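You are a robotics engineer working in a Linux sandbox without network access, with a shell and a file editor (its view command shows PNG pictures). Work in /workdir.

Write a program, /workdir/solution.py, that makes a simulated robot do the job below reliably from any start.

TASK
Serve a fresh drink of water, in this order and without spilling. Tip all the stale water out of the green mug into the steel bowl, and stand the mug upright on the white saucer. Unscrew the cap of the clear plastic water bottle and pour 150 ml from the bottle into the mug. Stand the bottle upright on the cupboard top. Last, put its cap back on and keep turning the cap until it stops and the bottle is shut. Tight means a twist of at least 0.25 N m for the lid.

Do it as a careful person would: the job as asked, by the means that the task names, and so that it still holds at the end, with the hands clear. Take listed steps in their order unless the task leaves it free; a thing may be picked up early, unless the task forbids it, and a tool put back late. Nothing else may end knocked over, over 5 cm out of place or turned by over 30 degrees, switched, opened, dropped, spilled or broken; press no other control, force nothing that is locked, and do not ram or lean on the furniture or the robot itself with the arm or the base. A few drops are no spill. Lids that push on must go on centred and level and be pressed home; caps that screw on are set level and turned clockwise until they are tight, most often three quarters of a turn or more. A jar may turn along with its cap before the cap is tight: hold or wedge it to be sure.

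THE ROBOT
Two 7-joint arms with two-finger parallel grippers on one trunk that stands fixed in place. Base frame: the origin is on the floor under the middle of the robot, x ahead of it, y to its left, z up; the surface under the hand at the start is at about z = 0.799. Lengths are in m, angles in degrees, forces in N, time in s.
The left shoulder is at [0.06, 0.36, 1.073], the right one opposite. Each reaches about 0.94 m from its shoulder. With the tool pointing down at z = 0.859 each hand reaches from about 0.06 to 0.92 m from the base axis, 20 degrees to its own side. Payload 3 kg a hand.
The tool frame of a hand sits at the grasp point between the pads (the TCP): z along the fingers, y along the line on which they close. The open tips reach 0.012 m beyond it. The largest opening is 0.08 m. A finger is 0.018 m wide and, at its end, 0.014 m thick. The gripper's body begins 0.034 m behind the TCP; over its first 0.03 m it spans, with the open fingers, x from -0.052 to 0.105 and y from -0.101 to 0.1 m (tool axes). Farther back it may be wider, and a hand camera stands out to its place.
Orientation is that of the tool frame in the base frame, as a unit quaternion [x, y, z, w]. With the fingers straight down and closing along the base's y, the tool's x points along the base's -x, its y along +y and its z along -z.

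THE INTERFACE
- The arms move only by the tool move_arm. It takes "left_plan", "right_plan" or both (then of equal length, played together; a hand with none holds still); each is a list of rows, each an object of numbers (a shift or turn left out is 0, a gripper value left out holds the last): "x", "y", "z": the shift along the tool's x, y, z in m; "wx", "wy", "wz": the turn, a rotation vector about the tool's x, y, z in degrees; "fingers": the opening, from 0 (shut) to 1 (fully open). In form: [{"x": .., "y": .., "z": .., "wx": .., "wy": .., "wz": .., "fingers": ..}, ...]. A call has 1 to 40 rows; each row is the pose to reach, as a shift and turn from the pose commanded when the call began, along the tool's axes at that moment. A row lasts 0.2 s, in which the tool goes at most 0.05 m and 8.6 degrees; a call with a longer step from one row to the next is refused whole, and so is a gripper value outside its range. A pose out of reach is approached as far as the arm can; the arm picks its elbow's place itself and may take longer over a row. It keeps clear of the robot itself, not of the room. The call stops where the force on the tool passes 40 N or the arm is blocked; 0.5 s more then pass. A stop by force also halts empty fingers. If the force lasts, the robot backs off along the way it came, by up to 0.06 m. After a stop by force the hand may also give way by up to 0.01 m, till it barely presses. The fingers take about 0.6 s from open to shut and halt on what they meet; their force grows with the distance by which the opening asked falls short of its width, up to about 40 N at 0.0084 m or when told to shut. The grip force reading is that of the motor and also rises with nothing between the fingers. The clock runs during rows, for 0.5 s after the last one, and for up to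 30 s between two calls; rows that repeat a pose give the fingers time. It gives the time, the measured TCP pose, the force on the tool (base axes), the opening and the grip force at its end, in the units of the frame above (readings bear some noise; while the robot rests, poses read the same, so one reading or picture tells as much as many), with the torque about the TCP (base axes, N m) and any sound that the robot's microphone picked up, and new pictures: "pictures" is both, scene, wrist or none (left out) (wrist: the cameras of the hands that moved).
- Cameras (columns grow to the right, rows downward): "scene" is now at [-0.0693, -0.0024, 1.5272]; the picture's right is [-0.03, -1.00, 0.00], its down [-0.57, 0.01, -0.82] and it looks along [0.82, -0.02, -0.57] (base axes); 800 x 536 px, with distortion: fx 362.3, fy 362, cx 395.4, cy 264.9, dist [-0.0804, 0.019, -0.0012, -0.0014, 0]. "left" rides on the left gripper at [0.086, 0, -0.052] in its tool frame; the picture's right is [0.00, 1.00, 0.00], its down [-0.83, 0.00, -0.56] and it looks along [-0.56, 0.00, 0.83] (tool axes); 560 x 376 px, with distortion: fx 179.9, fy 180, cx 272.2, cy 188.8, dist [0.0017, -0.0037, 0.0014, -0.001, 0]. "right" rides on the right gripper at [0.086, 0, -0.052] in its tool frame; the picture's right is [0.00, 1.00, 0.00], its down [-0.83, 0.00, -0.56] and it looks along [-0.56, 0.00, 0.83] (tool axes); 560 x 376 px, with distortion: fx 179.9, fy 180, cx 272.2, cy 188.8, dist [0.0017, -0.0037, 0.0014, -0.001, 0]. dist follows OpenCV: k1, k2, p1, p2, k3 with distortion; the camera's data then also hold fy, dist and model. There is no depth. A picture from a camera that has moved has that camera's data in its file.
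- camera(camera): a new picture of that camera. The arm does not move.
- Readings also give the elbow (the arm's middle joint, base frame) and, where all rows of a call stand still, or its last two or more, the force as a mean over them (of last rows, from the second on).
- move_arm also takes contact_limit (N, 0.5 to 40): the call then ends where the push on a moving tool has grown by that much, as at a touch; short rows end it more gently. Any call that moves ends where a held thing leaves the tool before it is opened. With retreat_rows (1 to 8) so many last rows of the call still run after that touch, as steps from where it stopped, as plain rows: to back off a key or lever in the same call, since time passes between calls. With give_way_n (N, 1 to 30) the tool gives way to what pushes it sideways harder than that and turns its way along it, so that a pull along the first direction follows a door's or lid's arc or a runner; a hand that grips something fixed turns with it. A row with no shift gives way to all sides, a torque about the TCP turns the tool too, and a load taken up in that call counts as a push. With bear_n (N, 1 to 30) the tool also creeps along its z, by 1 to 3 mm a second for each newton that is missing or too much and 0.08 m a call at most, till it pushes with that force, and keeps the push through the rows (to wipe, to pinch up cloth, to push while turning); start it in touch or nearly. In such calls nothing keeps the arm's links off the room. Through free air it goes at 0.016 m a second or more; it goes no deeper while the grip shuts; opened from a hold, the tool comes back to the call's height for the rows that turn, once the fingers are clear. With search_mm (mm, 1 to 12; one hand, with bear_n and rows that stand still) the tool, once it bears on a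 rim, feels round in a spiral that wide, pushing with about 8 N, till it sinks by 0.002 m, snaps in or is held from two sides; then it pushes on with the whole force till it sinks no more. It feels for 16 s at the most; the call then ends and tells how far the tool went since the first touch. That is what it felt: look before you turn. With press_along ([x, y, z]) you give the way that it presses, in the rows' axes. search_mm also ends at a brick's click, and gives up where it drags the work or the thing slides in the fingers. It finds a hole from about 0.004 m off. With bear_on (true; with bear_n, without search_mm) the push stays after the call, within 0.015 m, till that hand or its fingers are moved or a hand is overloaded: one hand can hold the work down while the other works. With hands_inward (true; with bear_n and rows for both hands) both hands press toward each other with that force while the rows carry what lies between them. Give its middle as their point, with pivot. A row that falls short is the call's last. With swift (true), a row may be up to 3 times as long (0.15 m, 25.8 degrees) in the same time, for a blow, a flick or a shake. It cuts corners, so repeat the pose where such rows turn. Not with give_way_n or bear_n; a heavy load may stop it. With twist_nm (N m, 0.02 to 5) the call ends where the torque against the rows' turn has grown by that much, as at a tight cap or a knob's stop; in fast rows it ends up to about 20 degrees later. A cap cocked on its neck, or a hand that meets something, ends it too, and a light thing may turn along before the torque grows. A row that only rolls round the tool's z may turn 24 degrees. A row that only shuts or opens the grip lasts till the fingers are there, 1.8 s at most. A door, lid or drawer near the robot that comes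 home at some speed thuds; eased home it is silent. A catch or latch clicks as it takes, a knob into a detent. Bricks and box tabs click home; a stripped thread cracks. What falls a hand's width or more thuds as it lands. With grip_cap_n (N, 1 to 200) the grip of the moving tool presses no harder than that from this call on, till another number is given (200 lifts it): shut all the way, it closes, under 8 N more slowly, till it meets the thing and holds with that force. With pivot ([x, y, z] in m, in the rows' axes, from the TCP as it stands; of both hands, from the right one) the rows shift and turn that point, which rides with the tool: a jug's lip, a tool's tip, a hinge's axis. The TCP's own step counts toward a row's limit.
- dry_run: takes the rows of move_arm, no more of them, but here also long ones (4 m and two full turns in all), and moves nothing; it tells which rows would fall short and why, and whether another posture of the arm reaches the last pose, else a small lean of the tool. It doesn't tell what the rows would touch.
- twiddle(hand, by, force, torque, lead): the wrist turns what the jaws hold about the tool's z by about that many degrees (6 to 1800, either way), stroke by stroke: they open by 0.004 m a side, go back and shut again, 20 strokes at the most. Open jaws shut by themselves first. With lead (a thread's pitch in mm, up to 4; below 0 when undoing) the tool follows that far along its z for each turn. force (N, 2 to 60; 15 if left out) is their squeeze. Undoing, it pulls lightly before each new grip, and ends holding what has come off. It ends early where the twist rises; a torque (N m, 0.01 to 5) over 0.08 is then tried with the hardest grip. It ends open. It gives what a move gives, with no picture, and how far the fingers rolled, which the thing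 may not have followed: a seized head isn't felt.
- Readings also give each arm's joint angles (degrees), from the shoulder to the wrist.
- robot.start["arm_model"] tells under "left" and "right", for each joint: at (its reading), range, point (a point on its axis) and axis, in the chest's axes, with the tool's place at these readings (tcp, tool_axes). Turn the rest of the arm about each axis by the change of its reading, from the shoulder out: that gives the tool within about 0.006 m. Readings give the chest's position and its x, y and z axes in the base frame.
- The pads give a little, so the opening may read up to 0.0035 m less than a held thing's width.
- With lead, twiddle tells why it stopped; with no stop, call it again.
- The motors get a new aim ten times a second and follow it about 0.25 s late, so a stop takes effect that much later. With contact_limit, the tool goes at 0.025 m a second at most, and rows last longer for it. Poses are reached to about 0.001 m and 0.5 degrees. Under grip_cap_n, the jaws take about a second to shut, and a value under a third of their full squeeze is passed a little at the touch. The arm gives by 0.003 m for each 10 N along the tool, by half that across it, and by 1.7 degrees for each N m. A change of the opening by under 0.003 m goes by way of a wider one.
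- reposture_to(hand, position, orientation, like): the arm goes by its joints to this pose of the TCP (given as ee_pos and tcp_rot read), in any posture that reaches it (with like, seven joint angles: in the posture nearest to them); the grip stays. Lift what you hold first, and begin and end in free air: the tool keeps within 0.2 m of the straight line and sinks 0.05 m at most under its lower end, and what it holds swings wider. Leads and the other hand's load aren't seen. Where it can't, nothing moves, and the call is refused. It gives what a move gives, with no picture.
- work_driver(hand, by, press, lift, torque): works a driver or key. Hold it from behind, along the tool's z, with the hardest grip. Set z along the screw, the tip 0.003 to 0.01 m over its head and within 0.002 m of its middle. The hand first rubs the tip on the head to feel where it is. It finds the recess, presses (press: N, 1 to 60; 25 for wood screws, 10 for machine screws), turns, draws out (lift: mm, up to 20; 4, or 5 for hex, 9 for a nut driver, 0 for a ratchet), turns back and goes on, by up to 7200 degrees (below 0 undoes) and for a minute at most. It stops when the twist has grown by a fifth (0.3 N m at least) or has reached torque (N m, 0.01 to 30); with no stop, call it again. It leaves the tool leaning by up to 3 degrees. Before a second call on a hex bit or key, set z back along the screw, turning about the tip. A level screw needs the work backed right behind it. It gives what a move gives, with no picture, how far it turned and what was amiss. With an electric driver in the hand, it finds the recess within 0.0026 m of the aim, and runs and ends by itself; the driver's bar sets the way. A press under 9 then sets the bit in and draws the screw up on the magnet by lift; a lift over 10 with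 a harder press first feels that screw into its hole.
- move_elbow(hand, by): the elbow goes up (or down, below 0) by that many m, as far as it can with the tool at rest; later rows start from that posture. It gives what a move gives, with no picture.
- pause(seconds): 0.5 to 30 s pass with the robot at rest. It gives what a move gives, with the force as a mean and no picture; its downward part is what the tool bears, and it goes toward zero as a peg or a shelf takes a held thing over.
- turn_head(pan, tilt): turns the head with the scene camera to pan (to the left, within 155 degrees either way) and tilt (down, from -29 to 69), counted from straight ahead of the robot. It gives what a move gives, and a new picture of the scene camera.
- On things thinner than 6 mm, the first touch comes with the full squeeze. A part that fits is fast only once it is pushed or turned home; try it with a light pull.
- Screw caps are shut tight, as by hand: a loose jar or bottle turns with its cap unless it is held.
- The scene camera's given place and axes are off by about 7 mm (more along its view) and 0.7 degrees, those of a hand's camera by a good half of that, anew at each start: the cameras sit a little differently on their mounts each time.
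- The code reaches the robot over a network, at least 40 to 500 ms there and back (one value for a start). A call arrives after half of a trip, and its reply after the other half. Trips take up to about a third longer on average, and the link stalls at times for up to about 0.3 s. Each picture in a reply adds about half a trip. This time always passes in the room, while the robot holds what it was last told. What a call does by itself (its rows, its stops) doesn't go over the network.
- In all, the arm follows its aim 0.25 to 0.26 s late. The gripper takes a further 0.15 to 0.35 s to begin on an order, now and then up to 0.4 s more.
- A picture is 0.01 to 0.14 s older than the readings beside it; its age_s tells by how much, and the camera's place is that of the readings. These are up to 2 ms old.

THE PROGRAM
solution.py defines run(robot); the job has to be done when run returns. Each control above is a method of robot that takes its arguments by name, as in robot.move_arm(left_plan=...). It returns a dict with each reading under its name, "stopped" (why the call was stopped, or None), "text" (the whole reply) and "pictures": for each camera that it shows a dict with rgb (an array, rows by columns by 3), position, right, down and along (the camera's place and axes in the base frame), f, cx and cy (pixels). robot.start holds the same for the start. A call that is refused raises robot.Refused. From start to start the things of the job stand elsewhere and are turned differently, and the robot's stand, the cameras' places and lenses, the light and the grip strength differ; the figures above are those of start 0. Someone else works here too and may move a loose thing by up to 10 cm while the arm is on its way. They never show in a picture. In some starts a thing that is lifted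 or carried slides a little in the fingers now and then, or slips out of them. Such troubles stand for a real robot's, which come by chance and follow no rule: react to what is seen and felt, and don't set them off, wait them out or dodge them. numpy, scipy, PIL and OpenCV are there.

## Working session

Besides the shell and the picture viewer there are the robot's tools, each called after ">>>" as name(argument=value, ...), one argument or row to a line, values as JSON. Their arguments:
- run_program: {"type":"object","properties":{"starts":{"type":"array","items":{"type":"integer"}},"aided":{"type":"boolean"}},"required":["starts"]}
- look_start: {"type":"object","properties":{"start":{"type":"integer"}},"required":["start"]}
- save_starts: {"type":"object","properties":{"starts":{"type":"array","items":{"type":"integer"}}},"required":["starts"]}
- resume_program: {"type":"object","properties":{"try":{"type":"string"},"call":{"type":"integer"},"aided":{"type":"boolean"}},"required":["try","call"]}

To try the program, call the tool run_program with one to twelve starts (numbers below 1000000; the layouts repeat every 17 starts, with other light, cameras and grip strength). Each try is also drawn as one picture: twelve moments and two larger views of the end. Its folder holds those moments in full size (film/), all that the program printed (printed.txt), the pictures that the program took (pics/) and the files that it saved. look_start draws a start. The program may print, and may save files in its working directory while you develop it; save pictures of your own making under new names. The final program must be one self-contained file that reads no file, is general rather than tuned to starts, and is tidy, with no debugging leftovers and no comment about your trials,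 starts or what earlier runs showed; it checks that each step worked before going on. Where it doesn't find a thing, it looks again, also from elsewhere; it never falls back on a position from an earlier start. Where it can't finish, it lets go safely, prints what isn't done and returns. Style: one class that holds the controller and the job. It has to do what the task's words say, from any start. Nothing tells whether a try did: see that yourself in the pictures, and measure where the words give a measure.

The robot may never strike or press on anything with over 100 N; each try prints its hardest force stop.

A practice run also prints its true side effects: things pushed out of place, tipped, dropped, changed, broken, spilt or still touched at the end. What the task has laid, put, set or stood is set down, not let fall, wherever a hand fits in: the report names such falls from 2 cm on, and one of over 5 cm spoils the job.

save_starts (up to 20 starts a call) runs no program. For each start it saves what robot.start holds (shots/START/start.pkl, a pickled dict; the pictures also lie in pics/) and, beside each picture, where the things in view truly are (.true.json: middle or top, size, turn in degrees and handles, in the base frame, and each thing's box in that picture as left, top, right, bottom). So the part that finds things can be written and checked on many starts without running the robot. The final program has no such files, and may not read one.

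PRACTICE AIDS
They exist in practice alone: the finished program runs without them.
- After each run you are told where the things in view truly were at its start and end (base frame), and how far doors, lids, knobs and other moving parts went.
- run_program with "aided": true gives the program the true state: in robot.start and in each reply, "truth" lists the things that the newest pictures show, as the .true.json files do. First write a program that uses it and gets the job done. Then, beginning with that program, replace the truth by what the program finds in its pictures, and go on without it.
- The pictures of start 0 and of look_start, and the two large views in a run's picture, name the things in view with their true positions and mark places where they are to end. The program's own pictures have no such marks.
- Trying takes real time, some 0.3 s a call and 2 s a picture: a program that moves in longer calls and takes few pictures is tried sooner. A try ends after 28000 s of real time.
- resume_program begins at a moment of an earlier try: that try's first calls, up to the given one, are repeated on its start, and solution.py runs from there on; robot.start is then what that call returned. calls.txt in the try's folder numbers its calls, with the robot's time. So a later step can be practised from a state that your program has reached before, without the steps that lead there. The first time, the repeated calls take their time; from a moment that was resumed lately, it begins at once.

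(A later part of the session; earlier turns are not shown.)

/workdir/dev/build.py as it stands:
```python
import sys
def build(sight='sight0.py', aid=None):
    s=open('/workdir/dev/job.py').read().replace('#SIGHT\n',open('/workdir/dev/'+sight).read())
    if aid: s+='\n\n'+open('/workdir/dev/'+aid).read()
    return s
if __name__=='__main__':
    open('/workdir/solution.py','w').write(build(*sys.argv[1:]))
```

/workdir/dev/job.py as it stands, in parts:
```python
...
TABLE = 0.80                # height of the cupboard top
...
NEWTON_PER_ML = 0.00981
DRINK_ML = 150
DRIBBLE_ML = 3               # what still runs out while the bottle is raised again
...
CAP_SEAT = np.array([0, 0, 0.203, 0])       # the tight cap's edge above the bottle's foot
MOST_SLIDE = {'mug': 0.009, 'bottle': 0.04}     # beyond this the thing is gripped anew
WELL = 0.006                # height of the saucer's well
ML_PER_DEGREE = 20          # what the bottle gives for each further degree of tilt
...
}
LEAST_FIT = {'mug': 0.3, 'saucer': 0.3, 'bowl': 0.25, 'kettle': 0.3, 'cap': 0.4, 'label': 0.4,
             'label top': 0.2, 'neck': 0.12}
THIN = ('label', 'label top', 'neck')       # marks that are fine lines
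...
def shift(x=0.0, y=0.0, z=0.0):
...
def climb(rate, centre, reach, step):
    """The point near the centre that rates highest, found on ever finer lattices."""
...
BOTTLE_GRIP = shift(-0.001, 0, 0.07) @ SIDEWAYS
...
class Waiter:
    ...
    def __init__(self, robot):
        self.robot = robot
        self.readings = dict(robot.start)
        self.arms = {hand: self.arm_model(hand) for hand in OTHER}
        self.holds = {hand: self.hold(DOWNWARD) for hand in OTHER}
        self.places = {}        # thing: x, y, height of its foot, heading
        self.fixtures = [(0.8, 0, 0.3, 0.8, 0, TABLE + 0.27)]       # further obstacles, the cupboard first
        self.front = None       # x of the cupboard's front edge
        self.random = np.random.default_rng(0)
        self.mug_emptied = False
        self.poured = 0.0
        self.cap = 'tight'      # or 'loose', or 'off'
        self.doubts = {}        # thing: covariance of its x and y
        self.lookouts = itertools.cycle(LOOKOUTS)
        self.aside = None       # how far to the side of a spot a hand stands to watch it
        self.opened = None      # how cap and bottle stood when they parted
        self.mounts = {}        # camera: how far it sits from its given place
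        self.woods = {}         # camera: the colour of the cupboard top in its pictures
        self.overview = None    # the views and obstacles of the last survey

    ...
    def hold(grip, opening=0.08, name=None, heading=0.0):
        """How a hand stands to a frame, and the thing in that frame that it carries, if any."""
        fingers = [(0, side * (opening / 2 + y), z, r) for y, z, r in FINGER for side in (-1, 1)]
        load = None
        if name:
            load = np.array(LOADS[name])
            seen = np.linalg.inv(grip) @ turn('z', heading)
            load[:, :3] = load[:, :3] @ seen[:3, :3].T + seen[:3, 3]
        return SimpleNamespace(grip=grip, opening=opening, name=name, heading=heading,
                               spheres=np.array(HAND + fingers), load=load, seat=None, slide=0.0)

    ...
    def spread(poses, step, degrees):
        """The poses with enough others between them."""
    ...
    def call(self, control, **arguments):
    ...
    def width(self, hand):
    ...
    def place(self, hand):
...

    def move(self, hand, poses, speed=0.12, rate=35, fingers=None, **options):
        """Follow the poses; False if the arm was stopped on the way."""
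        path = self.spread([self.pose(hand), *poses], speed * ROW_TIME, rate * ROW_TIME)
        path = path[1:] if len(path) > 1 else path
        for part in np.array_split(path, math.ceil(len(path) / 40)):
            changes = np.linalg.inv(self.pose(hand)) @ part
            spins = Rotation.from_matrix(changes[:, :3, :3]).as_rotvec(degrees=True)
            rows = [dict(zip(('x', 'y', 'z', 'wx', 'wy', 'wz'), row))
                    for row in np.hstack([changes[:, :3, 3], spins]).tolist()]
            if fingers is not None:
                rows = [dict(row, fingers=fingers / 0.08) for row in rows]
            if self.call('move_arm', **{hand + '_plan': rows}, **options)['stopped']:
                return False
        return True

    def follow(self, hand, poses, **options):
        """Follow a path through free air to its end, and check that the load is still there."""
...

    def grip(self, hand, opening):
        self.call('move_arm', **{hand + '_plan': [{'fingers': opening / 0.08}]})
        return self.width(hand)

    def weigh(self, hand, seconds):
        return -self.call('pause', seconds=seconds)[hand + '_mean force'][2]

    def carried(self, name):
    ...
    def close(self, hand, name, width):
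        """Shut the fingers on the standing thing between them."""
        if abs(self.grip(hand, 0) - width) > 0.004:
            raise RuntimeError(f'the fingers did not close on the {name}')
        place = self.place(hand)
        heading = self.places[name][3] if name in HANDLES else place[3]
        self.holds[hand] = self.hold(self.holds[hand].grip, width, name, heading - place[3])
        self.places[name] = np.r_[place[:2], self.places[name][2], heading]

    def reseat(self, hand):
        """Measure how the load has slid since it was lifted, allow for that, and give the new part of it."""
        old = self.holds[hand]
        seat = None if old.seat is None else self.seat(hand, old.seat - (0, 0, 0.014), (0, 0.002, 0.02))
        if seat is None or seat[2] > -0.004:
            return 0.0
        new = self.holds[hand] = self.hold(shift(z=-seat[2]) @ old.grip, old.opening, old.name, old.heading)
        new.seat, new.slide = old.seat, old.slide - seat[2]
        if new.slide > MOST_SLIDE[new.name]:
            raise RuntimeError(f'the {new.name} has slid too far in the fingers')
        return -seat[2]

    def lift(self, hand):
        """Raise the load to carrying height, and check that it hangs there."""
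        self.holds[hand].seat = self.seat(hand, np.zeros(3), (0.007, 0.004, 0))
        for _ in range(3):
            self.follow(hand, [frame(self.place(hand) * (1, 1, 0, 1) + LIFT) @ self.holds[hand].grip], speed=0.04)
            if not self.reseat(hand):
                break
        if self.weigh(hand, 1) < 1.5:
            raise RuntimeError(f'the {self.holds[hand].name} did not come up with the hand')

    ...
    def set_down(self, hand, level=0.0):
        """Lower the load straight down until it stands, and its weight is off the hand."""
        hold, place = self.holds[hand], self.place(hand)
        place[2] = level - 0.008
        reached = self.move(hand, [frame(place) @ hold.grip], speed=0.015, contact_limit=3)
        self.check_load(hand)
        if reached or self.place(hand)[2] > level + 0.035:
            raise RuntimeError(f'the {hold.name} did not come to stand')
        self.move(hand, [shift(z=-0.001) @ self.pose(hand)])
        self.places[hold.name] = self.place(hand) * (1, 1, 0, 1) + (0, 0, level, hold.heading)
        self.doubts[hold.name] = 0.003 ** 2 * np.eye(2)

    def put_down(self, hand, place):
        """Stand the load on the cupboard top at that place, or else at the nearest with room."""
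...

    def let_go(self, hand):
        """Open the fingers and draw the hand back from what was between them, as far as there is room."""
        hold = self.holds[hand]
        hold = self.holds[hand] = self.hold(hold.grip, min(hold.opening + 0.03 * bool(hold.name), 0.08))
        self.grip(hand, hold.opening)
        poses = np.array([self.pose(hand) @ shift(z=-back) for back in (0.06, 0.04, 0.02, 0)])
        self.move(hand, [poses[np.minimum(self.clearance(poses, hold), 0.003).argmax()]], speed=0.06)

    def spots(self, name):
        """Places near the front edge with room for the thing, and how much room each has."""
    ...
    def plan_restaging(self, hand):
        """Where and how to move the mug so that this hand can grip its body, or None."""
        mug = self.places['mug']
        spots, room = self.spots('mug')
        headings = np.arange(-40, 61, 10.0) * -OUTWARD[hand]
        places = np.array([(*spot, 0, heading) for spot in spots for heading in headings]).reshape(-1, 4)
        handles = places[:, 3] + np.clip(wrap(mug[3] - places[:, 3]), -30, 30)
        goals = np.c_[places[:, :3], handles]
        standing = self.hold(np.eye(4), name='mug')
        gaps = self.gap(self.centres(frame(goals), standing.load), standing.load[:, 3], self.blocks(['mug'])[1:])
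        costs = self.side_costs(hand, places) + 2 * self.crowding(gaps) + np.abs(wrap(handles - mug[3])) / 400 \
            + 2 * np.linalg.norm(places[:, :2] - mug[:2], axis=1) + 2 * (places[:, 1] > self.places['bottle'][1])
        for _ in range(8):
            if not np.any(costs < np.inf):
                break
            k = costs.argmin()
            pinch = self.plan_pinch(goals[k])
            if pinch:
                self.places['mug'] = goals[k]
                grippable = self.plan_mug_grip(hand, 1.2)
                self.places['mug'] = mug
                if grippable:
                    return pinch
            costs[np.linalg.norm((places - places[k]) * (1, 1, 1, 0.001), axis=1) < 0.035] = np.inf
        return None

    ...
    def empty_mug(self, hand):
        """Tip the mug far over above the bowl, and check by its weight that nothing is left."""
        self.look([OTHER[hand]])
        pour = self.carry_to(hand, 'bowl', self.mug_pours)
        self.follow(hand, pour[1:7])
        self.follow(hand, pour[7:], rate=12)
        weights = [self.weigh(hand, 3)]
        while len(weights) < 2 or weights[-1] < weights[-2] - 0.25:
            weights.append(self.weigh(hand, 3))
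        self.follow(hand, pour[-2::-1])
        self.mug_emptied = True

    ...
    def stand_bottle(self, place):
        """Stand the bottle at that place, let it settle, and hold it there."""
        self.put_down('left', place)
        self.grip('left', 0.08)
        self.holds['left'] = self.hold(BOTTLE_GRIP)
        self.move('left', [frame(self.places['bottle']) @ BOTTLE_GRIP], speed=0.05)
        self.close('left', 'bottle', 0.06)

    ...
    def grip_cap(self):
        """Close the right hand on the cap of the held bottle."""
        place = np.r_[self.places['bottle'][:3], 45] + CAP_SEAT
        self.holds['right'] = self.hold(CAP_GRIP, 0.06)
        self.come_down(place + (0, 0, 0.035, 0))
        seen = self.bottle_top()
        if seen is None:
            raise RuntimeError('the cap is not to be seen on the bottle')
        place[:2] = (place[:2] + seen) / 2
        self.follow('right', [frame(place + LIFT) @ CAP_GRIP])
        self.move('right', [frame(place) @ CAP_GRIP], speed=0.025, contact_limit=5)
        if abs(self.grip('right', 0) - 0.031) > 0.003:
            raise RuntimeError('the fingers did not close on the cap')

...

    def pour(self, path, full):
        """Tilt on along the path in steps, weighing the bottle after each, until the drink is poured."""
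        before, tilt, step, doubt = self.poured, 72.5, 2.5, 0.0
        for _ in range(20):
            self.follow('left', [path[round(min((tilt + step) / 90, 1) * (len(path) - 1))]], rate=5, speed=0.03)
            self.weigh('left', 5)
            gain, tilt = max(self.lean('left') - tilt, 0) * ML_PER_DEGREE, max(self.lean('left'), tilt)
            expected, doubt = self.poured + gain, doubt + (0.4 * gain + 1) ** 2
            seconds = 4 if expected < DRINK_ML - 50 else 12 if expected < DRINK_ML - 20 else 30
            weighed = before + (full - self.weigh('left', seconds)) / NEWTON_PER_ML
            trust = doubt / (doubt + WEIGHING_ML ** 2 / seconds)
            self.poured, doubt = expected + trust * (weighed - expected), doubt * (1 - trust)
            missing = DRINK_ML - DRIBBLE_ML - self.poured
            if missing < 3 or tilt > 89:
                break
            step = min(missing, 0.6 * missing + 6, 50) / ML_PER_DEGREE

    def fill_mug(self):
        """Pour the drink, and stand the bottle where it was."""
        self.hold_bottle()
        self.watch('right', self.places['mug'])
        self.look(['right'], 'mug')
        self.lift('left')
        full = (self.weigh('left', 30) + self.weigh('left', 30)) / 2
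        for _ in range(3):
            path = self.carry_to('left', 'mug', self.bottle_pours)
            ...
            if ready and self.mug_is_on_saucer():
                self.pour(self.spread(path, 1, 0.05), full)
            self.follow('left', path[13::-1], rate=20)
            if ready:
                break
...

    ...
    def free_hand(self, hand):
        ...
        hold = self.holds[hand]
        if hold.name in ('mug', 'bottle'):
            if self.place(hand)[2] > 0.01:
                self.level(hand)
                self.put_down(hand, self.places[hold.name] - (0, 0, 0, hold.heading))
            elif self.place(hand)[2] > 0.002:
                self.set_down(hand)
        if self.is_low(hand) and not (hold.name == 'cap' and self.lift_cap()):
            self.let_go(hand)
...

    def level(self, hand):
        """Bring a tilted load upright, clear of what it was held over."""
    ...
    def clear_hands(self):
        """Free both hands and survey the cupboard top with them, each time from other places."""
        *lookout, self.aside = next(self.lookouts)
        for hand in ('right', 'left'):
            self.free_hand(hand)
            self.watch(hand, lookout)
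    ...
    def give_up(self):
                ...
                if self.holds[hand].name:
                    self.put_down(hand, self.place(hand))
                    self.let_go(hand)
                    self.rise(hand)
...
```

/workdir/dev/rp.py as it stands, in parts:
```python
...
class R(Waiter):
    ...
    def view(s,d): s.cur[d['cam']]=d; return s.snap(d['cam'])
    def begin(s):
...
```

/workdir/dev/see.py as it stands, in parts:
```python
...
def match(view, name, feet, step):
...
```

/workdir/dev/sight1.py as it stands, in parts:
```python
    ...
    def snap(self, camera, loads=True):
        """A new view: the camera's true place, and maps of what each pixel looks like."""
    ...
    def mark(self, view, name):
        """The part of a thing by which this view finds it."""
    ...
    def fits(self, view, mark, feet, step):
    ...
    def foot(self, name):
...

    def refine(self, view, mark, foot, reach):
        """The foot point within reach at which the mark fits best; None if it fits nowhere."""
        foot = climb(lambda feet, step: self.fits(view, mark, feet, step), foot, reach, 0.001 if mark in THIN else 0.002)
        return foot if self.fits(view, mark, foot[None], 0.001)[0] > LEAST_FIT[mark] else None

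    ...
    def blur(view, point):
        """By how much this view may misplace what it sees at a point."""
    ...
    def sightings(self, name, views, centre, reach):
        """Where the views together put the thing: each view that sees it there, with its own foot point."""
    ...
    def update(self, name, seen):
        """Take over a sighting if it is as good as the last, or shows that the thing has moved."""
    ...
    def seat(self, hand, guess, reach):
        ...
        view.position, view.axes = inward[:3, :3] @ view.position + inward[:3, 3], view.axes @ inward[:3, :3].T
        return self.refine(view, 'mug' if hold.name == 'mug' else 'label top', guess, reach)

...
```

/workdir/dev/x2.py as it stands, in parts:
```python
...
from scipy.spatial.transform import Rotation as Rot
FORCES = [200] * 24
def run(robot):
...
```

```bash
cd /workdir/runs; python3 - <<'E'
import glob,re,collections
mx=collections.defaultdict(list)
for f in sorted(glob.glob('010_*/log.txt')+glob.glob('009_*/log.txt')):
    pw=pt=0
    for l in open(f):
        m=re.match(r'\s*(\d+) w\s*(\d+) t\s*([\d.]+) (\S+)\s+(\S+)',l)
        if not m: continue
        w,t=float(m[2]),float(m[3]); mx[m[4]+' '+m[5]].append((w-pw,round(t-pt,1),f[:11])); pw,pt=w,t
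for k,v in sorted(mx.items(),key=lambda kv:-max(kv[1])[0])[:16]:
    v.sort(reverse=True); print(k,len(v),v[:4])
E
grep -h -i "refus\|broken" 010_*/printed.txt | cut -c1-300
```

```text
reposture clear_hands/watch/reposture 80 [(587.0, 10.6, '010_start45'), (529.0, 10.9, '010_start42'), (522.0, 18.5, '010_start46'), (59.0, 4.0, '010_start47')]
pause fill_mug/pour/weigh 237 [(469.0, 30.6, '010_start47'), (406.0, 5.9, '010_start43'), (388.0, 30.8, '010_start49'), (373.0, 30.7, '010_start41')]
move_arm <module>/serve_mug/empty_mug 51 [(187.0, 6.9, '010_start40'), (187.0, 6.5, '010_start42'), (185.0, 6.7, '010_start45'), (185.0, 6.6, '010_start46')]
twiddle <module>/replace_cap/turn_tight 15 [(146.0, 24.2, '009_start35'), (141.0, 17.9, '010_start47'), (103.0, 14.6, '010_start40'), (83.0, 13.7, '010_start46')]
pause fill_mug/stand_bottle/weigh 30 [(139.0, 30.6, '010_start47'), (131.0, 30.9, '010_start40'), (130.0, 30.6, '010_start47'), (127.0, 30.8, '010_start40')]
move_arm _run_code/<module>/fill_mug 35 [(125.0, 6.9, '010_start47'), (105.0, 7.2, '010_start50'), (92.0, 7.2, '010_start40'), (92.0, 7.1, '010_start44')]
pause hold_bottle/stand_bottle/weigh 6 [(125.0, 30.7, '010_start45'), (108.0, 30.8, '010_start45'), (107.0, 30.5, '010_start42'), (81.0, 30.6, '010_start42')]
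move_arm clear_hands/free_hand/level 3 [(116.0, 3.4, '010_start45'), (110.0, 3.2, '010_start42'), (98.0, 3.2, '010_start46')]
twiddle _run_code/<module>/unscrew 17 [(108.0, 23.7, '010_start47'), (82.0, 24.7, '009_start37'), (80.0, 22.8, '009_start34'), (76.0, 23.0, '009_start39')]
pause <module>/fill_mug/weigh 38 [(102.0, 30.6, '010_start46'), (88.0, 30.5, '010_start42'), (86.0, 30.9, '010_start43'), (84.0, 30.5, '009_start34')]
move_arm <module>/fill_mug/pour 120 [(91.0, 1.2, '010_start42'), (83.0, 1.4, '010_start50'), (81.0, 1.4, '010_start49'), (77.0, 1.2, '010_start46')]
reposture restage_mug/take/reposture 13 [(74.0, 28.2, '010_start41'), (57.0, 19.9, '010_start40'), (43.0, 15.8, '010_start49'), (42.0, 13.8, '010_start50')]
move_arm free_hand/rise/travel 53 [(51.0, 4.4, '010_start47'), (34.0, 2.9, '010_start47'), (30.0, 3.5, '010_start40'), (21.0, 4.7, '010_start45')]
move_arm hold_bottle/take/travel 72 [(48.0, 10.4, '010_start42'), (41.0, 10.7, '010_start45'), (39.0, 10.3, '010_start46'), (31.0, 10.4, '010_start42')]
move_arm free_hand/put_down/carry 3 [(47.0, 4.2, '010_start42'), (37.0, 4.4, '010_start46'), (34.0, 4.0, '010_start45')]
move_arm <module>/replace_cap/start_thread 42 [(41.0, 2.5, '009_start38'), (26.0, 2.8, '010_start40'), (26.0, 2.8, '010_start40'), (25.0, 2.5, '010_start46')]
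Trouble: pause was refused: the controller broke the call off; the robot may have moved
Trouble: pause was refused: the controller broke the call off; the robot may have moved
Trouble: pause was refused: the controller broke the call off; the robot may have moved
```

```bash
cd /workdir/dev; cat rp.py t8.py lg.sh pours.py slips.py all.sh sight0.py | cut -c1-220
```

```text
# replay of logged pictures through the real perception
from data import *
from build import build
from types import SimpleNamespace
import sys,time
G={}; exec(compile(build('sight1.py'),'job','exec'),G); globals().update({k:v for k,v in G.items() if not k.startswith('__')})
NAMES={'mug':'mug','saucer':'saucer','bowl':'steel bowl','bottle':'water bottle','kettle':'kettle base'}
def true(T,n):
    if NAMES[n] not in T: return None
    t=T[NAMES[n]]
    if n=='mug': return np.r_[mugxy(T),t['centre'][2]-0.847,t['yaw']]
    if n=='bottle': return np.r_[t['centre'][:2],t['centre'][2]-0.906,0]
    return np.r_[t['centre'][:2],0,-90 if n=='kettle' else 0]
class R(Waiter):
    def __init__(s,run):
        super().__init__(SimpleNamespace(start=pickle.load(open(run+'/start.pkl','rb')))); s.D=[load(f) for f in pics(run)]; s.cur={}
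    def watch(s,*a): pass
    def call(s,c,camera): 
        d=s.cur[camera]; s.readings.update(d['read']); return dict(pictures={camera:d})
    def view(s,d): s.cur[d['cam']]=d; return s.snap(d['cam'])
    def begin(s):
        s.cur={d['cam']:d for d in s.D[:3]}; s.T={}
        for d in s.D[:3]: s.T.update(d['T'])
        s.survey()
from rp import *
import glob,re
np.set_printoptions(precision=3,suppress=True,linewidth=200)
for run in sorted(glob.glob('/workdir/runs/%s*'%sys.argv[1])):
    W=R(run); W.begin(); out=[]
    for d in W.D:
        if d['where'][-1]!='seat': continue
        h=d['cam']; W.holds={k:SimpleNamespace(**v) for k,v in d['holds'].items()}; W.cur[h]=d; W.readings.update(d['read']); hold=W.holds[h]
        if (hold.name=='mug')!=(sys.argv[2]=='mug'): continue
        view=W.snap(h,loads=False); inward=hold.grip@np.linalg.inv(W.pose(h))
        view.position,view.axes=inward[:3,:3]@view.position+inward[:3,3],view.axes@inward[:3,:3].T
        mark='mug' if hold.name=='mug' else 'label top'
        first=d['where'][-2]=='lift'
        if not first and hold.seat is None: out.append('noref'); continue
        g,r=(np.zeros(3),(0.007,0.004,0)) if first else (hold.seat-(0,0,.014),(0,.002,.02))
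        foot=climb(lambda f,s:W.fits(view,mark,f,s),g,r,0.001 if mark in THIN else 0.002); fit=W.fits(view,mark,foot[None],0.001)[0]
        out.append(('| %.2f'%fit) if first else '%.2f:%.0f%s'%(fit,foot[2]*1000,'t' if W.lean(h)>30 else ''))
    print(run[-2:],' '.join(out))
# lg.sh run from to : compact log
awk -v a=$2 -v b=$3 '/^ *[0-9]+ w/{n=$1} n>=a&&n<=b' /workdir/runs/$1/log.txt | sed -e 's/<module>\///; s/  */ /g; s/, {})//; s/, /,/g' | cut -c1-${4:-170}
import sys,re,glob,numpy as np
for d in sorted(glob.glob('/workdir/runs/%s_*'%sys.argv[1])):
    out=[];full=[];end=[];est=0;wall=0;slow=0;seq={}
    for l in open(d+'/log.txt'):
        m=re.match(r' *\d+ w *(\d+)',l)
        if m: slow=max(slow,int(m.group(1))-wall); wall=int(m.group(1))
        m=re.search(r'pause +(\S+) +([\d.]+) L\[.*?, .*?, (.*?)\] R.* lean (\S+) est (\S+)',l)
        if not m: continue
        w,T,F,lean,e=m.group(1),float(m.group(2)),-float(m.group(3)),float(m.group(4)),float(m.group(5))
        if 'stand_bottle' in w: end+=[F]*int(T); est=e
        elif 'pour' in w: seq.setdefault(e,[]).append((lean,F,T))
        elif 'fill_mug/weigh' in w: full+=[F]*int(T)
    for e,v in seq.items():
        u=v[1:] or v; out.append('%.1f:%.0f'%(v[-1][0],(4.135-np.average([x[1] for x in u],weights=[x[2] for x in u]))/.00981))
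    print(d[-2:],'wall %d slowest %d full %.3f est %.0f after %.0f(%.0f) |'%(wall,slow,np.mean(full or [0]),est,(np.mean(full or [0])-np.mean(end or [0]))/.00981,(4.135-np.mean(end or [0]))/.00981),' '.join(out))
# where held things sit relative to the hand, and unexplained jumps
import re,glob,sys,numpy as np
for f in sorted(glob.glob('/workdir/runs/%s*/log.txt'%sys.argv[1])):
    last=lt=0;pos={};hand={};out=[];call=None
    L=open(f).read().split('\n')
    for l in L:
        m=re.match(r' *(\d+) w.*? t *([\d.]+) (\w+) +(\S+)(?: +([lr]) p\[(.*?)\].* w([\d.]+))?',l)
        if m:
            call=m.group(1),m.group(4).split('/')[-2:]
            if m.group(5): hand[m.group(5)]=(np.array(eval(m.group(6))),float(m.group(7)))
            continue
        m=re.match(r' +(mug|water bottle|saucer|steel bowl|lid) (.*)',l)
        if m:
            c,yaw,tilt,_=eval(m.group(2)); n=m.group(1); c=np.array(c)
            near=[(h,p) for h,(p,w) in hand.items() if np.linalg.norm(p-c)<0.07 and w<0.0792]
            if n in pos and n!='lid':
                if near and n in('mug','water bottle'):
                    dz=c[2]-near[0][1][2]; exp=-0.023 if n=='mug' else 0.036
                    if (abs(dz-exp)>0.005 or tilt>2) and tilt<20 and (not out or abs(dz-last)>0.004 or abs(tilt-lt)>1): out.append("%s %s %s %.0f t%d"%(call[0],call[1][-1],n[:5],1000*(dz-exp),tilt)); last=dz; lt=tilt
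                elif np.linalg.norm(c-pos[n])>0.004: out.append('%s %s %s MOVED %s'%(call[0],call[1][-1],n,(c-pos[n]).round(3)))
            pos[n]=c
    print(f.split('/')[-2],out[:9])
# all.sh mode from to
export OMP_NUM_THREADS=1
(python3 fake.py $1 $(seq $2 2 $3) > /tmp/a.txt 2>&1 & python3 fake.py $1 $(seq $(($2+1)) 2 $3) > /tmp/b.txt 2>&1; wait; cat /tmp/a.txt /tmp/b.txt)
    # stand-in for the fake robot
    def seen(self, n, sigma):
        F = self.robot; o = F.obj[n]
        self.places[n] = np.r_[o[:2, 3] + F.rng.normal(0, sigma, 2), o[2, 3] - TABLE, bearing(o[:3, 0]) + F.rng.normal(0, 2) if n == 'mug' else self.places.get(n, np.zeros(4))[3]]
    def look(self, cameras, wanted=None):
        for n in LOOSE:
            if self.carried(n): continue
            d = min(np.linalg.norm(self.pose(c)[:3, 3] - self.robot.obj[n][:3, 3]) for c in cameras)
            if n == wanted and d < 0.16 or np.linalg.norm(self.places[n][:2] - self.robot.obj[n][:2, 3]) > 0.012: self.seen(n, 0.005 * d)
        return True
    def seat(self, hand, guess, reach):
        o = self.robot.obj[self.holds[hand].name]
        return (self.holds[hand].grip @ np.linalg.inv(self.pose(hand)) @ o)[:3, 3]
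    def bottle_top(self):
        return self.robot.obj['bottle'][:2, 3].copy()
    def is_bare(self, spots, name):
        return np.ones(len(spots), bool)
    def survey(self):
        for n in LOOSE: self.seen(n, 0.002)
        x, y = self.robot.L['cup']; self.front = x - 0.21
        self.places['kettle'] = np.array([x + 0.04, y + 0.448, 0, -90])
        self.fixtures = [(x - 0.01, 0, 0.215, 0.8, 0, TABLE), (x + 0.727, 0, 0.5, 2, 0, 3), (0, 0, 0, 0, 0.15, 1.6),
                         (x - 0.08, y - 0.176, 0.068, 0.076, 0, 0.9), (x - 0.08, y - 0.176, 0, 0, 0.045, 0.925)]
        self.overview = True
```

```bash
cd /workdir/dev; export OMP_NUM_THREADS=1; python3 t8.py '0[01][09]' bottle 2>&1 | cut -c1-200; python3 slips.py 010 | cut -c1-260
```

```text
34 | 0.73 0.73:0 | 0.65 0.56:0 0.57:0 0.57:1t
35 | 0.50 0.54:0 | 0.38 0.41:-0 0.37:-0 0.34:-1t
36 | 0.35 0.38:1 | 0.24 0.26:6 0.27:4 0.25:5t
37 | 0.68 0.69:0 | 0.76 0.67:-3 0.64:-2 0.62:-3t
38 | 0.75 0.75:-0 | 0.67 0.71:-0 0.69:0 0.58:0t
39 | 0.72 0.70:1 | 0.73 0.72:0 0.51:-9 0.50:1 0.39:0t
40 | 0.66 0.67:0 | 0.72 0.74:1 0.68:1 0.62:0t
41 | 0.77 0.78:0 | 0.77 0.77:0 0.78:-0 0.79:-0t
42 | 0.38 0.29:-0 | 0.24 0.31:0 0.03:5 0.04:-2t | 0.36 0.06:-23
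43 | 0.66 0.67:-1 | 0.38 0.39:6 0.42:6 0.39:4t
44 | 0.65 0.66:0 | 0.55 0.52:1 0.60:-0 0.54:-0t
45 | 0.77 0.76:-0 | 0.79 0.76:0 0.77:1 0.74:1t | 0.76 0.78:-0 | 0.76 0.76:-0 0.75:1 0.76:0t
46 | 0.74 0.73:-0 | 0.66 0.65:-0 0.69:-1 0.65:0t | 0.70 0.71:-1 0.73:-1 0.70:-1t
47 | 0.69 0.71:-1 | 0.68 0.69:0 0.65:2 0.70:0t
48 | 0.77 0.75:0 | 0.76 0.75:1 0.78:-1 0.77:-0t
49 | 0.52 0.50:1 | 0.47 0.44:1 0.45:0 0.40:-0t
50 | 0.72 0.21:-23 0.24:0 | 0.67 0.67:0 0.67:-1 0.69:-1t
010_start40 ['40 weigh mug 1 t3']
010_start41 []
010_start42 ['100 carry water -32 t5', '122 carry water -32 t2', '143 lift water -15 t0']
010_start43 []
010_start44 ['131 grip water bottle MOVED [-0.003 -0.01   0.   ]']
010_start45 []
010_start46 []
010_start47 ['34 carry mug -4 t5', '129 grip water bottle MOVED [ 0.004  0.01  -0.001]', '130 let_go water bottle MOVED [-0.039  0.046  0.   ]', '131 travel water bottle MOVED [-0.001 -0.001  0.329]', '132 reposture water bottle MOVED [ 0.127  0.014 -0.379]']
010_start48 []
010_start49 []
010_start50 ['37 lift mug -25 t2', '93 lift water -17 t0']
```

```bash
cd /workdir/dev; export OMP_NUM_THREADS=1; cat > t9.py <<'E'
from rp import *
np.set_printoptions(precision=3,suppress=True,linewidth=200)
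import glob
for run in sorted(glob.glob('/workdir/runs/%s*'%sys.argv[1])):
    W=R(run); W.begin(); D=W.D[-3:]
    if D[0]['where'][-1] not in('survey','<listcomp>'): continue
    vs=[W.view(d) for d in D]
    seen=W.sightings('bottle',vs,np.array([0.8,0.08,TABLE]),(0.28,0.45))
    print(run[-2:],D[0]['places']['bottle'][:2],[(v.camera[0],f[:2],round(float(W.fits(v,'cap',f[None],.001)[0]),2)) for v,f in seen])
E
python3 t9.py 010 2>&1 | sed 's/array//g' | cut -c1-220
```

```text
40 [0.621 0.16 ] [('l', ([0.621, 0.159]), 0.94), ('s', ([0.627, 0.167]), 0.85)]
41 [0.646 0.064] [('l', ([0.646, 0.061]), 0.94), ('r', ([0.649, 0.062]), 1.0), ('s', ([0.67 , 0.066]), 0.87)]
43 [ 0.695 -0.006] [('l', ([ 0.69 , -0.013]), 0.87), ('r', ([ 0.7  , -0.001]), 0.83), ('s', ([ 0.674, -0.01 ]), 0.94)]
44 [0.644 0.077] [('l', ([0.646, 0.07 ]), 0.91), ('r', ([0.645, 0.084]), 0.99), ('s', ([0.656, 0.075]), 0.92)]
45 [0.645 0.065] [('l', ([0.646, 0.062]), 0.96), ('s', ([0.657, 0.068]), 0.98)]
46 [ 0.696 -0.009] [('l', ([ 0.692, -0.01 ]), 0.91), ('r', ([ 0.695, -0.008]), 0.86), ('s', ([ 0.697, -0.012]), 0.86)]
47 [0.643 0.076] [('l', ([ 0.576, -0.261]), 0.41), ('s', ([ 0.595, -0.3  ]), 0.46)]
48 [0.686 0.027] [('l', ([0.686, 0.022]), 0.94), ('r', ([0.691, 0.022]), 0.94), ('s', ([0.697, 0.031]), 0.94)]
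49 [0.645 0.065] [('l', ([0.641, 0.057]), 0.9), ('s', ([0.621, 0.065]), 0.89)]
```

```bash
cd /workdir/dev; cp job.py job_v1.py; cp sight1.py sight1_v1.py; python3 - <<'E'
s=open('job.py').read()
def rep(a,b,n=1):
    global s
    assert s.count(a)==n,(a,s.count(a)); s=s.replace(a,b)
rep("""MOST_SLIDE = {'mug': 0.009, 'bottle': 0.04}     # beyond this the thing is gripped anew
""","""SQUEEZES = {'mug': (200, 0.004), 'bottle': (28, 0.008)}     # most grip force, and how far the width may be off
MOST_SLIDE = {'mug': 0.009, 'bottle': 0.014}    # beyond this the thing is gripped anew
UNSEEN_SLIDE = {'mug': 0.0, 'bottle': 0.04}     # the slide to reckon with when its mark is out of sight
""")
rep("""'cap': 0.4, 'label': 0.4,
             'label top': 0.2,""","""'cap': 0.5, 'label': 0.4,
             'label top': 0.11,""")
rep("""        self.poured = 0.0
""","""        self.poured = 0.0
        self.full = None        # weight of the open bottle before the pour
""")
rep("load=load, seat=None, slide=0.0)","load=load, lifted=False, seat=None, slide=0.0)")
rep("""fingers=None, **options):
        \"\"\"Follow the poses; False if the arm was stopped on the way.\"\"\"""","""fingers=None, batch=40, **options):
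        \"\"\"Follow the poses, with at most batch rows a call; False if the arm was stopped on the way.\"\"\"""")
rep("math.ceil(len(path) / 40)","math.ceil(len(path) / batch)")
rep("""    def grip(self, hand, opening):
        self.call('move_arm', **{hand + '_plan': [{'fingers': opening / 0.08}]})
        return self.width(hand)

    def weigh(self, hand, seconds):
        return -self.call('pause', seconds=seconds)[hand + '_mean force'][2]
""","""    def grip(self, hand, opening, **options):
        self.call('move_arm', **{hand + '_plan': [{'fingers': opening / 0.08}]}, **options)
        return self.width(hand)

    def weigh(self, hand, seconds):
        \"\"\"The mean weight on the hand over that time, taken in short spells.\"\"\"
        count = math.ceil(seconds / 2.5)
        return -np.mean([self.call('pause', seconds=seconds / count)[hand + '_mean force'][2] for _ in range(count)])
""")
rep("""        if abs(self.grip(hand, 0) - width) > 0.004:
            raise RuntimeError(f'the fingers did not close on the {name}')""","""        force, leeway = SQUEEZES[name]
        if abs(self.grip(hand, 0, grip_cap_n=force) - width) > leeway:
            raise RuntimeError(f'the fingers did not close on the {name}')""")
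rep("""        seat = None if old.seat is None else self.seat(hand, old.seat - (0, 0, 0.014), (0, 0.002, 0.02))
        if seat is None or seat[2] > -0.004:
            return 0.0
        new = self.holds[hand] = self.hold(shift(z=-seat[2]) @ old.grip, old.opening, old.name, old.heading)
        new.seat, new.slide = old.seat, old.slide - seat[2]
        if new.slide > MOST_SLIDE[new.name]:
            raise RuntimeError(f'the {new.name} has slid too far in the fingers')
        return -seat[2]
""","""        if old.seat is None:
            return 0.0
        seat = self.seat(hand, old.seat - (0, 0, 0.014), (0, 0.002, 0.02))
        slide = UNSEEN_SLIDE[old.name] if seat is None else -seat[2]
        if slide < 0.004:
            return 0.0
        new = self.holds[hand] = self.hold(shift(z=slide) @ old.grip, old.opening, old.name, old.heading)
        new.lifted, new.seat, new.slide = True, old.seat, old.slide + slide
        if new.slide > MOST_SLIDE[new.name]:
            raise RuntimeError(f'the {new.name} has slid too far in the fingers')
        return slide
""")
rep("""        self.holds[hand].seat = self.seat(hand, np.zeros(3), (0.007, 0.004, 0))
""","""        self.holds[hand].seat = self.seat(hand, np.zeros(3), (0.007, 0.004, 0), margin=0.07)
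        self.holds[hand].lifted = True
""")
rep("place[2] = level - 0.008\n","place[2] = level - hold.slide - 0.008\n")
rep("""        self.doubts[hold.name] = 0.003 ** 2 * np.eye(2)
""","""        self.doubts[hold.name], hold.lifted = 0.003 ** 2 * np.eye(2), False
""")
rep("""    def let_go(self, hand):
        \"\"\"Open the fingers and draw the hand back from what was between them, as far as there is room.\"\"\"
        hold = self.holds[hand]
        hold = self.holds[hand] = self.hold(hold.grip, min(hold.opening + 0.03 * bool(hold.name), 0.08))
        self.grip(hand, hold.opening)
        poses =""","""    def release(self, hand):
        hold = self.holds[hand]
        opening = min(hold.opening + 0.03 * bool(hold.name), 0.08)
        self.grip(hand, opening)
        if hold.name == 'bottle':
            self.shed_bottle(hand)
        self.holds[hand] = self.hold(hold.grip, opening)

    def shed_bottle(self, hand):
        \"\"\"Wipe the open fingers down the bottle, whose thin wall can cling to a pad, till they bear no weight.\"\"\"
        pose = self.pose(hand)
        for depth in (0.008, 0.011, 0.014):
            self.move(hand, [shift(z=-depth) @ pose], speed=0.025, contact_limit=12)
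            self.move(hand, [shift(z=0.006) @ pose], speed=0.025)
            clings = self.weigh(hand, 2) > 0.7
            self.move(hand, [pose], speed=0.025)
            if not clings:
                return
        raise RuntimeError('the bottle clings to a finger')

    def let_go(self, hand):
        \"\"\"Open the fingers and draw the hand back from what was between them, as far as there is room.\"\"\"
        self.release(hand)
        hold = self.holds[hand]
        poses =""")
rep("self.follow(hand, pour[7:], rate=12)","self.follow(hand, pour[7:], rate=12, batch=10)")
rep("""        self.grip('left', 0.08)
        self.holds['left'] = self.hold(BOTTLE_GRIP)
""","""        self.release('left')
        self.holds['left'] = self.hold(BOTTLE_GRIP)
""")
rep("if abs(self.grip('right', 0) - 0.031) > 0.003:","if abs(self.grip('right', 0) - 0.031) > 0.003:")
rep("""    def pour(self, path, full):
        \"\"\"Tilt on along the path in steps, weighing the bottle after each, until the drink is poured.\"\"\"
        before, tilt, step, doubt = self.poured, 72.5, 2.5, 0.0
        for _ in range(20):
""","""    def pour(self, path):
        \"\"\"Tilt on along the path in steps, weighing the bottle after each, until the drink is poured.\"\"\"
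        tilt, doubt = 72.5 + self.poured / ML_PER_DEGREE, 0.0
        for _ in range(25):
            missing = DRINK_ML - DRIBBLE_ML - self.poured
            if missing < 3 or tilt > 89:
                break
            step = min(missing, 0.6 * missing + 6, 50) / ML_PER_DEGREE
""")
rep("weighed = before + (full - self.weigh","weighed = (self.full - self.weigh")
rep("""doubt * (1 - trust)
            missing = DRINK_ML - DRIBBLE_ML - self.poured
            if missing < 3 or tilt > 89:
                break
            step = min(missing, 0.6 * missing + 6, 50) / ML_PER_DEGREE
""","""doubt * (1 - trust)
""")
rep("""        full = (self.weigh('left', 30) + self.weigh('left', 30)) / 2
""","""        weight = self.weigh('left', 60)
        self.reseat('left')
        self.full = self.full or weight
        self.poured = (self.full - weight) / NEWTON_PER_ML
""")
rep("self.pour(self.spread(path, 1, 0.05), full)","self.pour(self.spread(path, 1, 0.05))")
rep("self.follow('left', path[13::-1], rate=20)","self.follow('left', path[13::-1], rate=20, batch=12)")
rep("""        if hold.name in ('mug', 'bottle'):
            if self.place(hand)[2] > 0.01:
                self.level(hand)
                self.put_down(hand, self.places[hold.name] - (0, 0, 0, hold.heading))
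            elif self.place(hand)[2] > 0.002:
                self.set_down(hand)
""","""        if hold.lifted:
            self.level(hand)
            self.put_down(hand, self.places[hold.name] - (0, 0, 0, hold.heading))
""")
rep("""        *lookout, self.aside = next(self.lookouts)
""","""        *lookout, self.aside = next(self.lookouts)
        self.call('pause', seconds=0.5)
""")
rep("""                    self.put_down(hand, self.place(hand))
""","""                    spots, room = self.spots('mug')
                    self.put_down(hand, np.r_[spots[room.argmax()], self.place(hand)[2:]])
""")
open('job.py','w').write(s)
s=open('sight1.py').read()
rep("""    def refine(self, view, mark, foot, reach):
        \"\"\"The foot point within reach at which the mark fits best; None if it fits nowhere.\"\"\"""","""    def refine(self, view, mark, foot, reach, margin=0.0):
        \"\"\"The foot point within reach at which the mark fits best; None if it fits nowhere by that margin.\"\"\"""")
rep("> LEAST_FIT[mark] else None","> LEAST_FIT[mark] + margin else None")
rep("def seat(self, hand, guess, reach):","def seat(self, hand, guess, reach, margin=0.0):")
rep("'label top', guess, reach)","'label top', guess, reach, margin)")
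open('sight1.py','w').write(s)
s=open('sight0.py').read()
rep("def seat(self, hand, guess, reach):","def seat(self, hand, guess, reach, margin=0):")
open('sight0.py','w').write(s)
E
export OMP_NUM_THREADS=1; python3 t8.py '0[01][09]' mug 2>&1 | cut -c1-150
cat > t10.py <<'E'
from rp import *
import glob
np.set_printoptions(precision=3,suppress=True,linewidth=200)
for run in sorted(glob.glob('/workdir/runs/%s*'%sys.argv[1])):
    W=R(run); W.begin(); out=[]
    for d in W.D:
        if 'water bottle' not in d['T'] or 'bottle' not in d['places']: continue
        if 'lid' not in d['T']: continue
        b=np.array(d['T']['water bottle']['centre']); l=np.array(d['T']['lid']['centre'])
        if np.linalg.norm(l-b-(0,0,.102))>.01 or b[2]>.91: continue
        W.holds={k:SimpleNamespace(**v) for k,v in d['holds'].items()}; W.cur[d['cam']]=d; W.readings.update(d['read']); W.places=d['places']
        v=W.snap(d['cam'],loads=False)
        if W.mark(v,'bottle')!='cap': continue
        r=0.006+2*W.blur(v,W.foot('bottle'))
        f=climb(lambda f,s:W.fits(v,'cap',f,s),np.r_[b[:2],TABLE],(r,r,0),.002)
        out.append('%s%.2f'%(d['cam'][0]+('T' if d['where'][-1]=='bottle_top' else ''),W.fits(v,'cap',f[None],.001)[0]))
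    print(run[-2:],' '.join(out))
E
python3 t10.py '0[01][09]'
```

```text
34 | 0.67 0.66:0 | 0.79 0.97:2 0.81:2 1.08:1
35 | 0.62 0.58:0 | 1.02 0.94:0 0.80:-0 0.26:5
36 | 0.47 0.43:-0 | 0.75 0.85:2 0.73:2 0.96:0
37 | 0.88 0.87:-0 0.87:-1 1.08:-2
38 | 0.66 0.56:-0 | 0.90 0.86:0 0.76:-1 0.94:0
39 | 0.72 0.55:0 | 0.92 0.53:-26 | 0.95 0.94:0 0.74:0 0.47:-3
40 | 0.74 0.66:0 | 0.98 1.00:1 0.85:0 1.04:0
41 | 0.70 0.60:-0 | 1.02 1.02:-0 0.96:-2 0.96:-2
42 | 0.60 0.53:0 | 1.15 1.14:0 0.83:-1 1.30:-0
43 | 0.34 0.52:9 | 0.79 0.95:-1 0.90:-1 1.12:-1
44 | 0.68 0.67:0 | 0.94 0.99:-0 0.84:0 0.21:5
45 | 1.06 1.02:0 0.88:0 1.12:0
46 | 0.90 0.95:0 0.80:-1 0.99:-1
47 | 0.99 1.02:-0 0.79:-2 0.10:-2
48 | 0.54 0.56:-0 | 1.02 0.97:0 0.86:-0 0.48:-0
49 | 0.68 0.69:1 | 0.90 0.91:0 0.76:-1 1.17:0
50 | 0.61 0.58:0 | 0.75 0.47:-30 | 0.96 0.93:0 0.73:0 0.91:0
34 r0.87 r0.00 r0.79 r1.00 l0.93 l0.94 r0.00 l0.96 l0.97 l0.87 l0.83 rT0.91
35 l0.00 l0.00 r0.91 r0.00 l0.07 l0.12 r0.00 l0.08 l0.12 l0.91 l0.85 rT0.93 l0.92 r1.00 s0.85
36 l0.84 l0.00 r0.17 r0.00 l0.92 l0.92 r0.00 l0.92 l0.92 l0.88 l0.84 rT0.95 l0.93 r0.99 s0.91
37 r1.00 r1.00 l0.00 l0.00 r0.00 l0.00 l0.00 l0.92 l0.99 rT0.95 l0.77 r0.00 s0.86
38 r0.97 r0.00 r0.88 r0.30 l1.00 l1.00 r0.00 l1.00 l1.00 l0.81 l0.78 rT0.91 l0.90 r0.04 s0.87
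39 r0.95 l0.98 s0.80 r0.00 r0.20 r1.00 l0.92 r1.00 s0.80 r0.90 r1.00 l0.86 l0.89 r0.00 l0.84 l0.88 l0.88 l0.84 rT0.89 l0.90 r0.00 s0.86
40 l1.00 l0.00 r1.00 r0.99 l0.80 l0.82 r0.00 l1.00 l1.00 l0.90 l0.88 rT0.93 l0.94 r0.00 s0.85
41 l0.87 l0.00 r0.90 r0.96 l0.71 l0.93 r0.00 l0.82 l0.85 l0.86 l0.86 rT0.94 l0.94 r1.00 s0.87
42 l0.00 l0.05 r1.00 r0.00 l0.98 l0.98 r0.00 l0.00 l0.00 l0.91 l0.89 rT0.94
43 r1.00 r0.87 r0.00 l0.82 l0.84 r0.00 l1.00 l1.00 l0.87 l0.82 rT0.95 l0.87 r0.83 s0.94
44 l0.00 l0.00 r1.00 r0.00 l0.81 l0.81 r0.00 l0.83 l0.85 l0.93 l0.90 rT0.94 l0.91 r0.99 s0.92
45 r0.96 r1.00 l0.83 l0.83 r0.00 l0.98 l0.98 l0.90 l0.85 rT0.85 l0.96 r0.00 s0.98
46 r1.00 r0.99 l0.91 l0.91 r0.00 l0.00 l0.00 l0.94 l1.00 rT0.95 l0.91 r0.86 s0.86
47 r0.00 r0.00 l1.00 l0.96 r0.00 l1.00 l1.00 l0.88 l0.82 rT0.97
48 l1.00 l0.00 r1.00 r0.00 l1.00 l1.00 r0.00 l0.00 l0.00 l0.88 l0.89 rT0.91 l0.94 r0.94 s0.94
49 l0.89 l0.00 r0.30 r0.00 l1.00 l1.00 r0.00 l0.99 l0.99 l0.84 l0.81 rT0.91 l0.90 r0.24 s0.89
50 r0.87 r0.00 r0.06 r1.00 l0.96 r1.00 s0.85 r0.87 r1.00 l0.97 l0.95 r0.00 l0.95 l0.97 l0.83 l0.83 rT0.93
```

```bash
cd /workdir/dev; sed -i 's/range(11,/range(11,/' fake.py; (bash all.sh q 0 16 | cut -c1-200 | sort -n | awk '{print $1,$2,$8,$0~/\[\]$/?"":$0}' | tr '\n' ';'; echo; bash all.sh ms 17 50 | sort -n | cut -c1-230 | grep -v "^[0-9]* ok.*$" ; cat /tmp/a.txt /tmp/b.txt | grep -c ok)
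```

```text
0 ok 147 ;1 ok 147 ;2 ok 149 ;3 ok 142 ;4 ok 143 ;5 ok 144 ;6 ok 148 ;7 ok 150 ;8 ok 148 ;9 ok 147 ;10 ok 147 ;11 ok 146 ;12 ok 146 ;13 ok 145 ;14 ok 145 ;15 ok 147 15 ok cpu 14 sim 459 ml 147 margin 2 [0.1, 0.05] 1 [' the mug still cannot be gripped from the side'];16 ok 154 ;
Still running in the background as job /tmp/bash_jobs.1000/1c7d85116daf (pid 5237).
```

```bash
cd /workdir/dev; sed 's/FORCES = \[200\] \* 24/FORCES = [28] * 30/' x2.py > ../solution.py; grep FORCES ../solution.py
```

```text
FORCES = [28] * 30
    for i, F in enumerate(FORCES):
```

>>> resume_program(
  try="010_start47",
  call=124,
  aided=true,
)

```text
start 47: the program ran to its end; ended at 1060 s after 342 calls; force stops 0; side effects: none; picture: runs/013_start47/film.png
truly, at the start (base frame, m): mug middle [0.692, 0.008, 0.847], turned 47.0 degrees; steel bowl middle [0.91, -0.056, 0.835], turned -165.0 degrees; saucer middle [0.667, -0.206, 0.81], turned 180.0 degrees; water bottle middle [0.607, 0.159, 0.906], turned 10.0 degrees; cupboard top top [0.791, -0.2, 0.8], turned -90.0 degrees; lid middle [0.607, 0.159, 1.01], turned 10.0 degrees; kettle lid middle [0.832, 0.244, 1.015], turned to -0.0 degrees (shut 0.0, open 82.0); kettle switch middle [0.735, 0.192, 0.838], turned to 0.0 degrees (shut 0.0, open 14.0); kettle middle [0.831, 0.216, 0.914], turned -90.0 degrees; box lid middle [0.711, -0.37, 0.897], turned -90.0 degrees; kettle base middle [0.831, 0.248, 0.811], turned -90.0 degrees; gift box middle [0.711, -0.37, 0.848], turned -90.0 degrees; kettle base plug middle [1.008, 0.34, 0.94], turned -90.0 degrees
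truly, at the end (base frame, m): mug middle [0.681, -0.197, 0.854], turned 34.0 degrees; steel bowl middle [0.91, -0.056, 0.835], turned -165.0 degrees; saucer middle [0.667, -0.206, 0.81], turned 180.0 degrees; water bottle middle [0.641, 0.089, 0.906], turned 25.0 degrees; cupboard top top [0.791, -0.2, 0.8], turned -90.0 degrees; kettle switch middle [0.735, 0.192, 0.838], turned to 0.0 degrees (shut 0.0, open 14.0); lid middle [0.641, 0.089, 1.013], turned 88.0 degrees; kettle middle [0.831, 0.216, 0.914], turned -90.0 degrees; kettle base middle [0.831, 0.248, 0.811], turned -90.0 degrees; kettle lid middle [0.832, 0.244, 1.015], turned to -0.0 degrees (shut 0.0, open 82.0); box lid middle [0.711, -0.37, 0.897], turned -90.0 degrees; gift box middle [0.711, -0.37, 0.848], turned -90.0 degrees; kettle base cord middle [0.971, 0.318, 0.831]; tongs middle [0.844, -0.395, 0.815], turned -90.0 degrees; left cupboard door middle [0.565, 0.099, 0.441], turned to 0.0 degrees (shut 0.0, open 108.0); kettle base plug middle [1.008, 0.34, 0.94], turned -90.0 degrees
truly, parts that move: kettle lid turns from 0 (shut) to 82 (open) degrees: -0 at the start, -0 to -0 on the way, -0 at the end; kettle switch turns from 0 (shut) to 14 (open) degrees: 0 at the start, 0 to 0 on the way, 0 at the end; dial turns from 0 (shut) to 355 (open) degrees: 0 at the start, 0 to 0 on the way, 0 at the end; left cupboard door turns from 0 (shut) to 108 (open) degrees: 0 at the start, 0 to 0 on the way, 0 at the end; surface cleaner bottle trigger turns from 0 (shut) to 20 (open) degrees: -0 at the start, -0 to -0 on the way, -0 at the end
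 0.03, 0.25] 0.08
    probe [35.0, 3.0, 5.0] [0.637, 0.081, 0.906] 19.0 0 [-0.01, -0.03, -0.22] 0.08
    ahead [35.0, 7.0, -2.0] [0.638, 0.08, 0.906] 20.0 0 [-0.29, -0.23, 0.23] 0.08
    probe [35.0, 4.0, 5.0] [0.638, 0.08, 0.906] 20.0 0 [0.0, 0.08, 0.15] 0.08
    up [30.0, 7.0, 6.0] [0.638, 0.08, 0.906] 20.0 0 [-0.13, 0.04, -0.07] 0.08
    probe [35.0, 3.0, 6.0] [0.638, 0.08, 0.906] 20.0 0 [0.01, -0.2, 0.04] 0.08
13 28 24.2 0.0597 0.0597 moved 1 [36.0, -0.0, 1.0] []
14 28 23.8 0.0601 0.0598 moved 1 [36.0, -1.0, 1.0] []
15 28 28.4 0.0587 0.0585 moved 3 [14.0, -1.0, -2.0] []
16 28 27.9 0.0601 0.0595 moved 9 [17.0, -10.0, 1.0] []
    stuck [16.0, -9.0, 2.0] [0.65, 0.094, 0.906] 29.0 0 [0.06, -0.37, 0.05] 0.0802
    down [24.0, -9.0, 3.0] [0.65, 0.094, 0.906] 29.0 0 [0.16, 0.06, -0.12] 0.0802
    probe [16.0, -3.0, 2.0] [0.65, 0.094, 0.906] 29.0 0 [-0.03, 0.09, -0.01] 0.0802
    ahead [17.0, -9.0, -3.0] [0.652, 0.091, 0.907] 31.0 0 [-0.61, 0.02, -0.02] 0.0802
    probe [16.0, -3.0, 6.0] [0.652, 0.091, 0.906] 31.0 0 [-0.18, 0.04, 0.0] 0.0802
    up [10.0, -8.0, 6.0] [0.652, 0.091, 0.906] 31.0 0 [0.15, 0.09, -0.1] 0.0802
    probe [16.0, -3.0, 6.0] [0.652, 0.091, 0.906] 31.0 0 [-0.18, 0.18, -0.03] 0.0802
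17 28 30.2 0.0599 0.0614 moved 9 [37.0, 9.0, -3.0] []
    stuck [37.0, 9.0, -3.0] [0.632, 0.087, 0.907] 33.0 0 [0.16, -0.15, -0.33] 0.0801
    down [43.0, 8.0, -2.0] [0.632, 0.087, 0.906] 33.0 0 [0.09, 0.17, -0.42] 0.0801
    probe [36.0, 3.0, -2.0] [0.632, 0.087, 0.906] 33.0 0 [0.12, -0.15, 0.2] 0.0801
    ahead [35.0, 9.0, -3.0] [0.637, 0.081, 0.906] 29.0 0 [-0.33, 0.45, -0.08] 0.0801
    probe [35.0, 3.0, 5.0] [0.637, 0.082, 0.906] 29.0 0 [-0.01, -0.06, 0.17] 0.0801
    up [30.0, 8.0, 4.0] [0.637, 0.082, 0.906] 29.0 0 [-0.23, 0.08, -0.2] 0.0801
    probe [35.0, 3.0, 4.0] [0.637, 0.082, 0.906] 29.0 0 [-0.17, -0.13, -0.12] 0.0801
18 28 24.3 0.0602 0.0599 moved 1 [35.0, 0.0, 1.0] []
19 28 23.7 0.0595 0.0594 moved 1 [37.0, -0.0, 2.0] []
20 28 24.3 0.0603 0.0603 moved 1 [35.0, -1.0, 1.0] []
21 28 25.0 0.0605 0.0605 moved 1 [36.0, -0.0, 1.0] []
22 28 23.6 0.059 0.0591 moved 1 [36.0, -0.0, 2.0] []
23 28 26.2 0.059 0.0586 moved 1 [36.0, -1.0, 1.0] []
24 28 27.5 0.0596 0.0584 moved 3 [15.0, -0.0, -2.0] []
25 28 23.8 0.0603 0.0603 moved 1 [37.0, 0.0, 1.0] []
26 28 25.7 0.0602 0.0599 moved 1 [36.0, 1.0, 1.0] []
27 28 25.1 0.06 0.0596 moved 1 [35.0, -0.0, 1.0] []
28 28 25.8 0.0597 0.0597 moved 1 [36.0, -0.0, 1.0] []
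29 28 24.9 0.0603 0.0603 moved 1 [36.0, -0.0, 1.0] []
```

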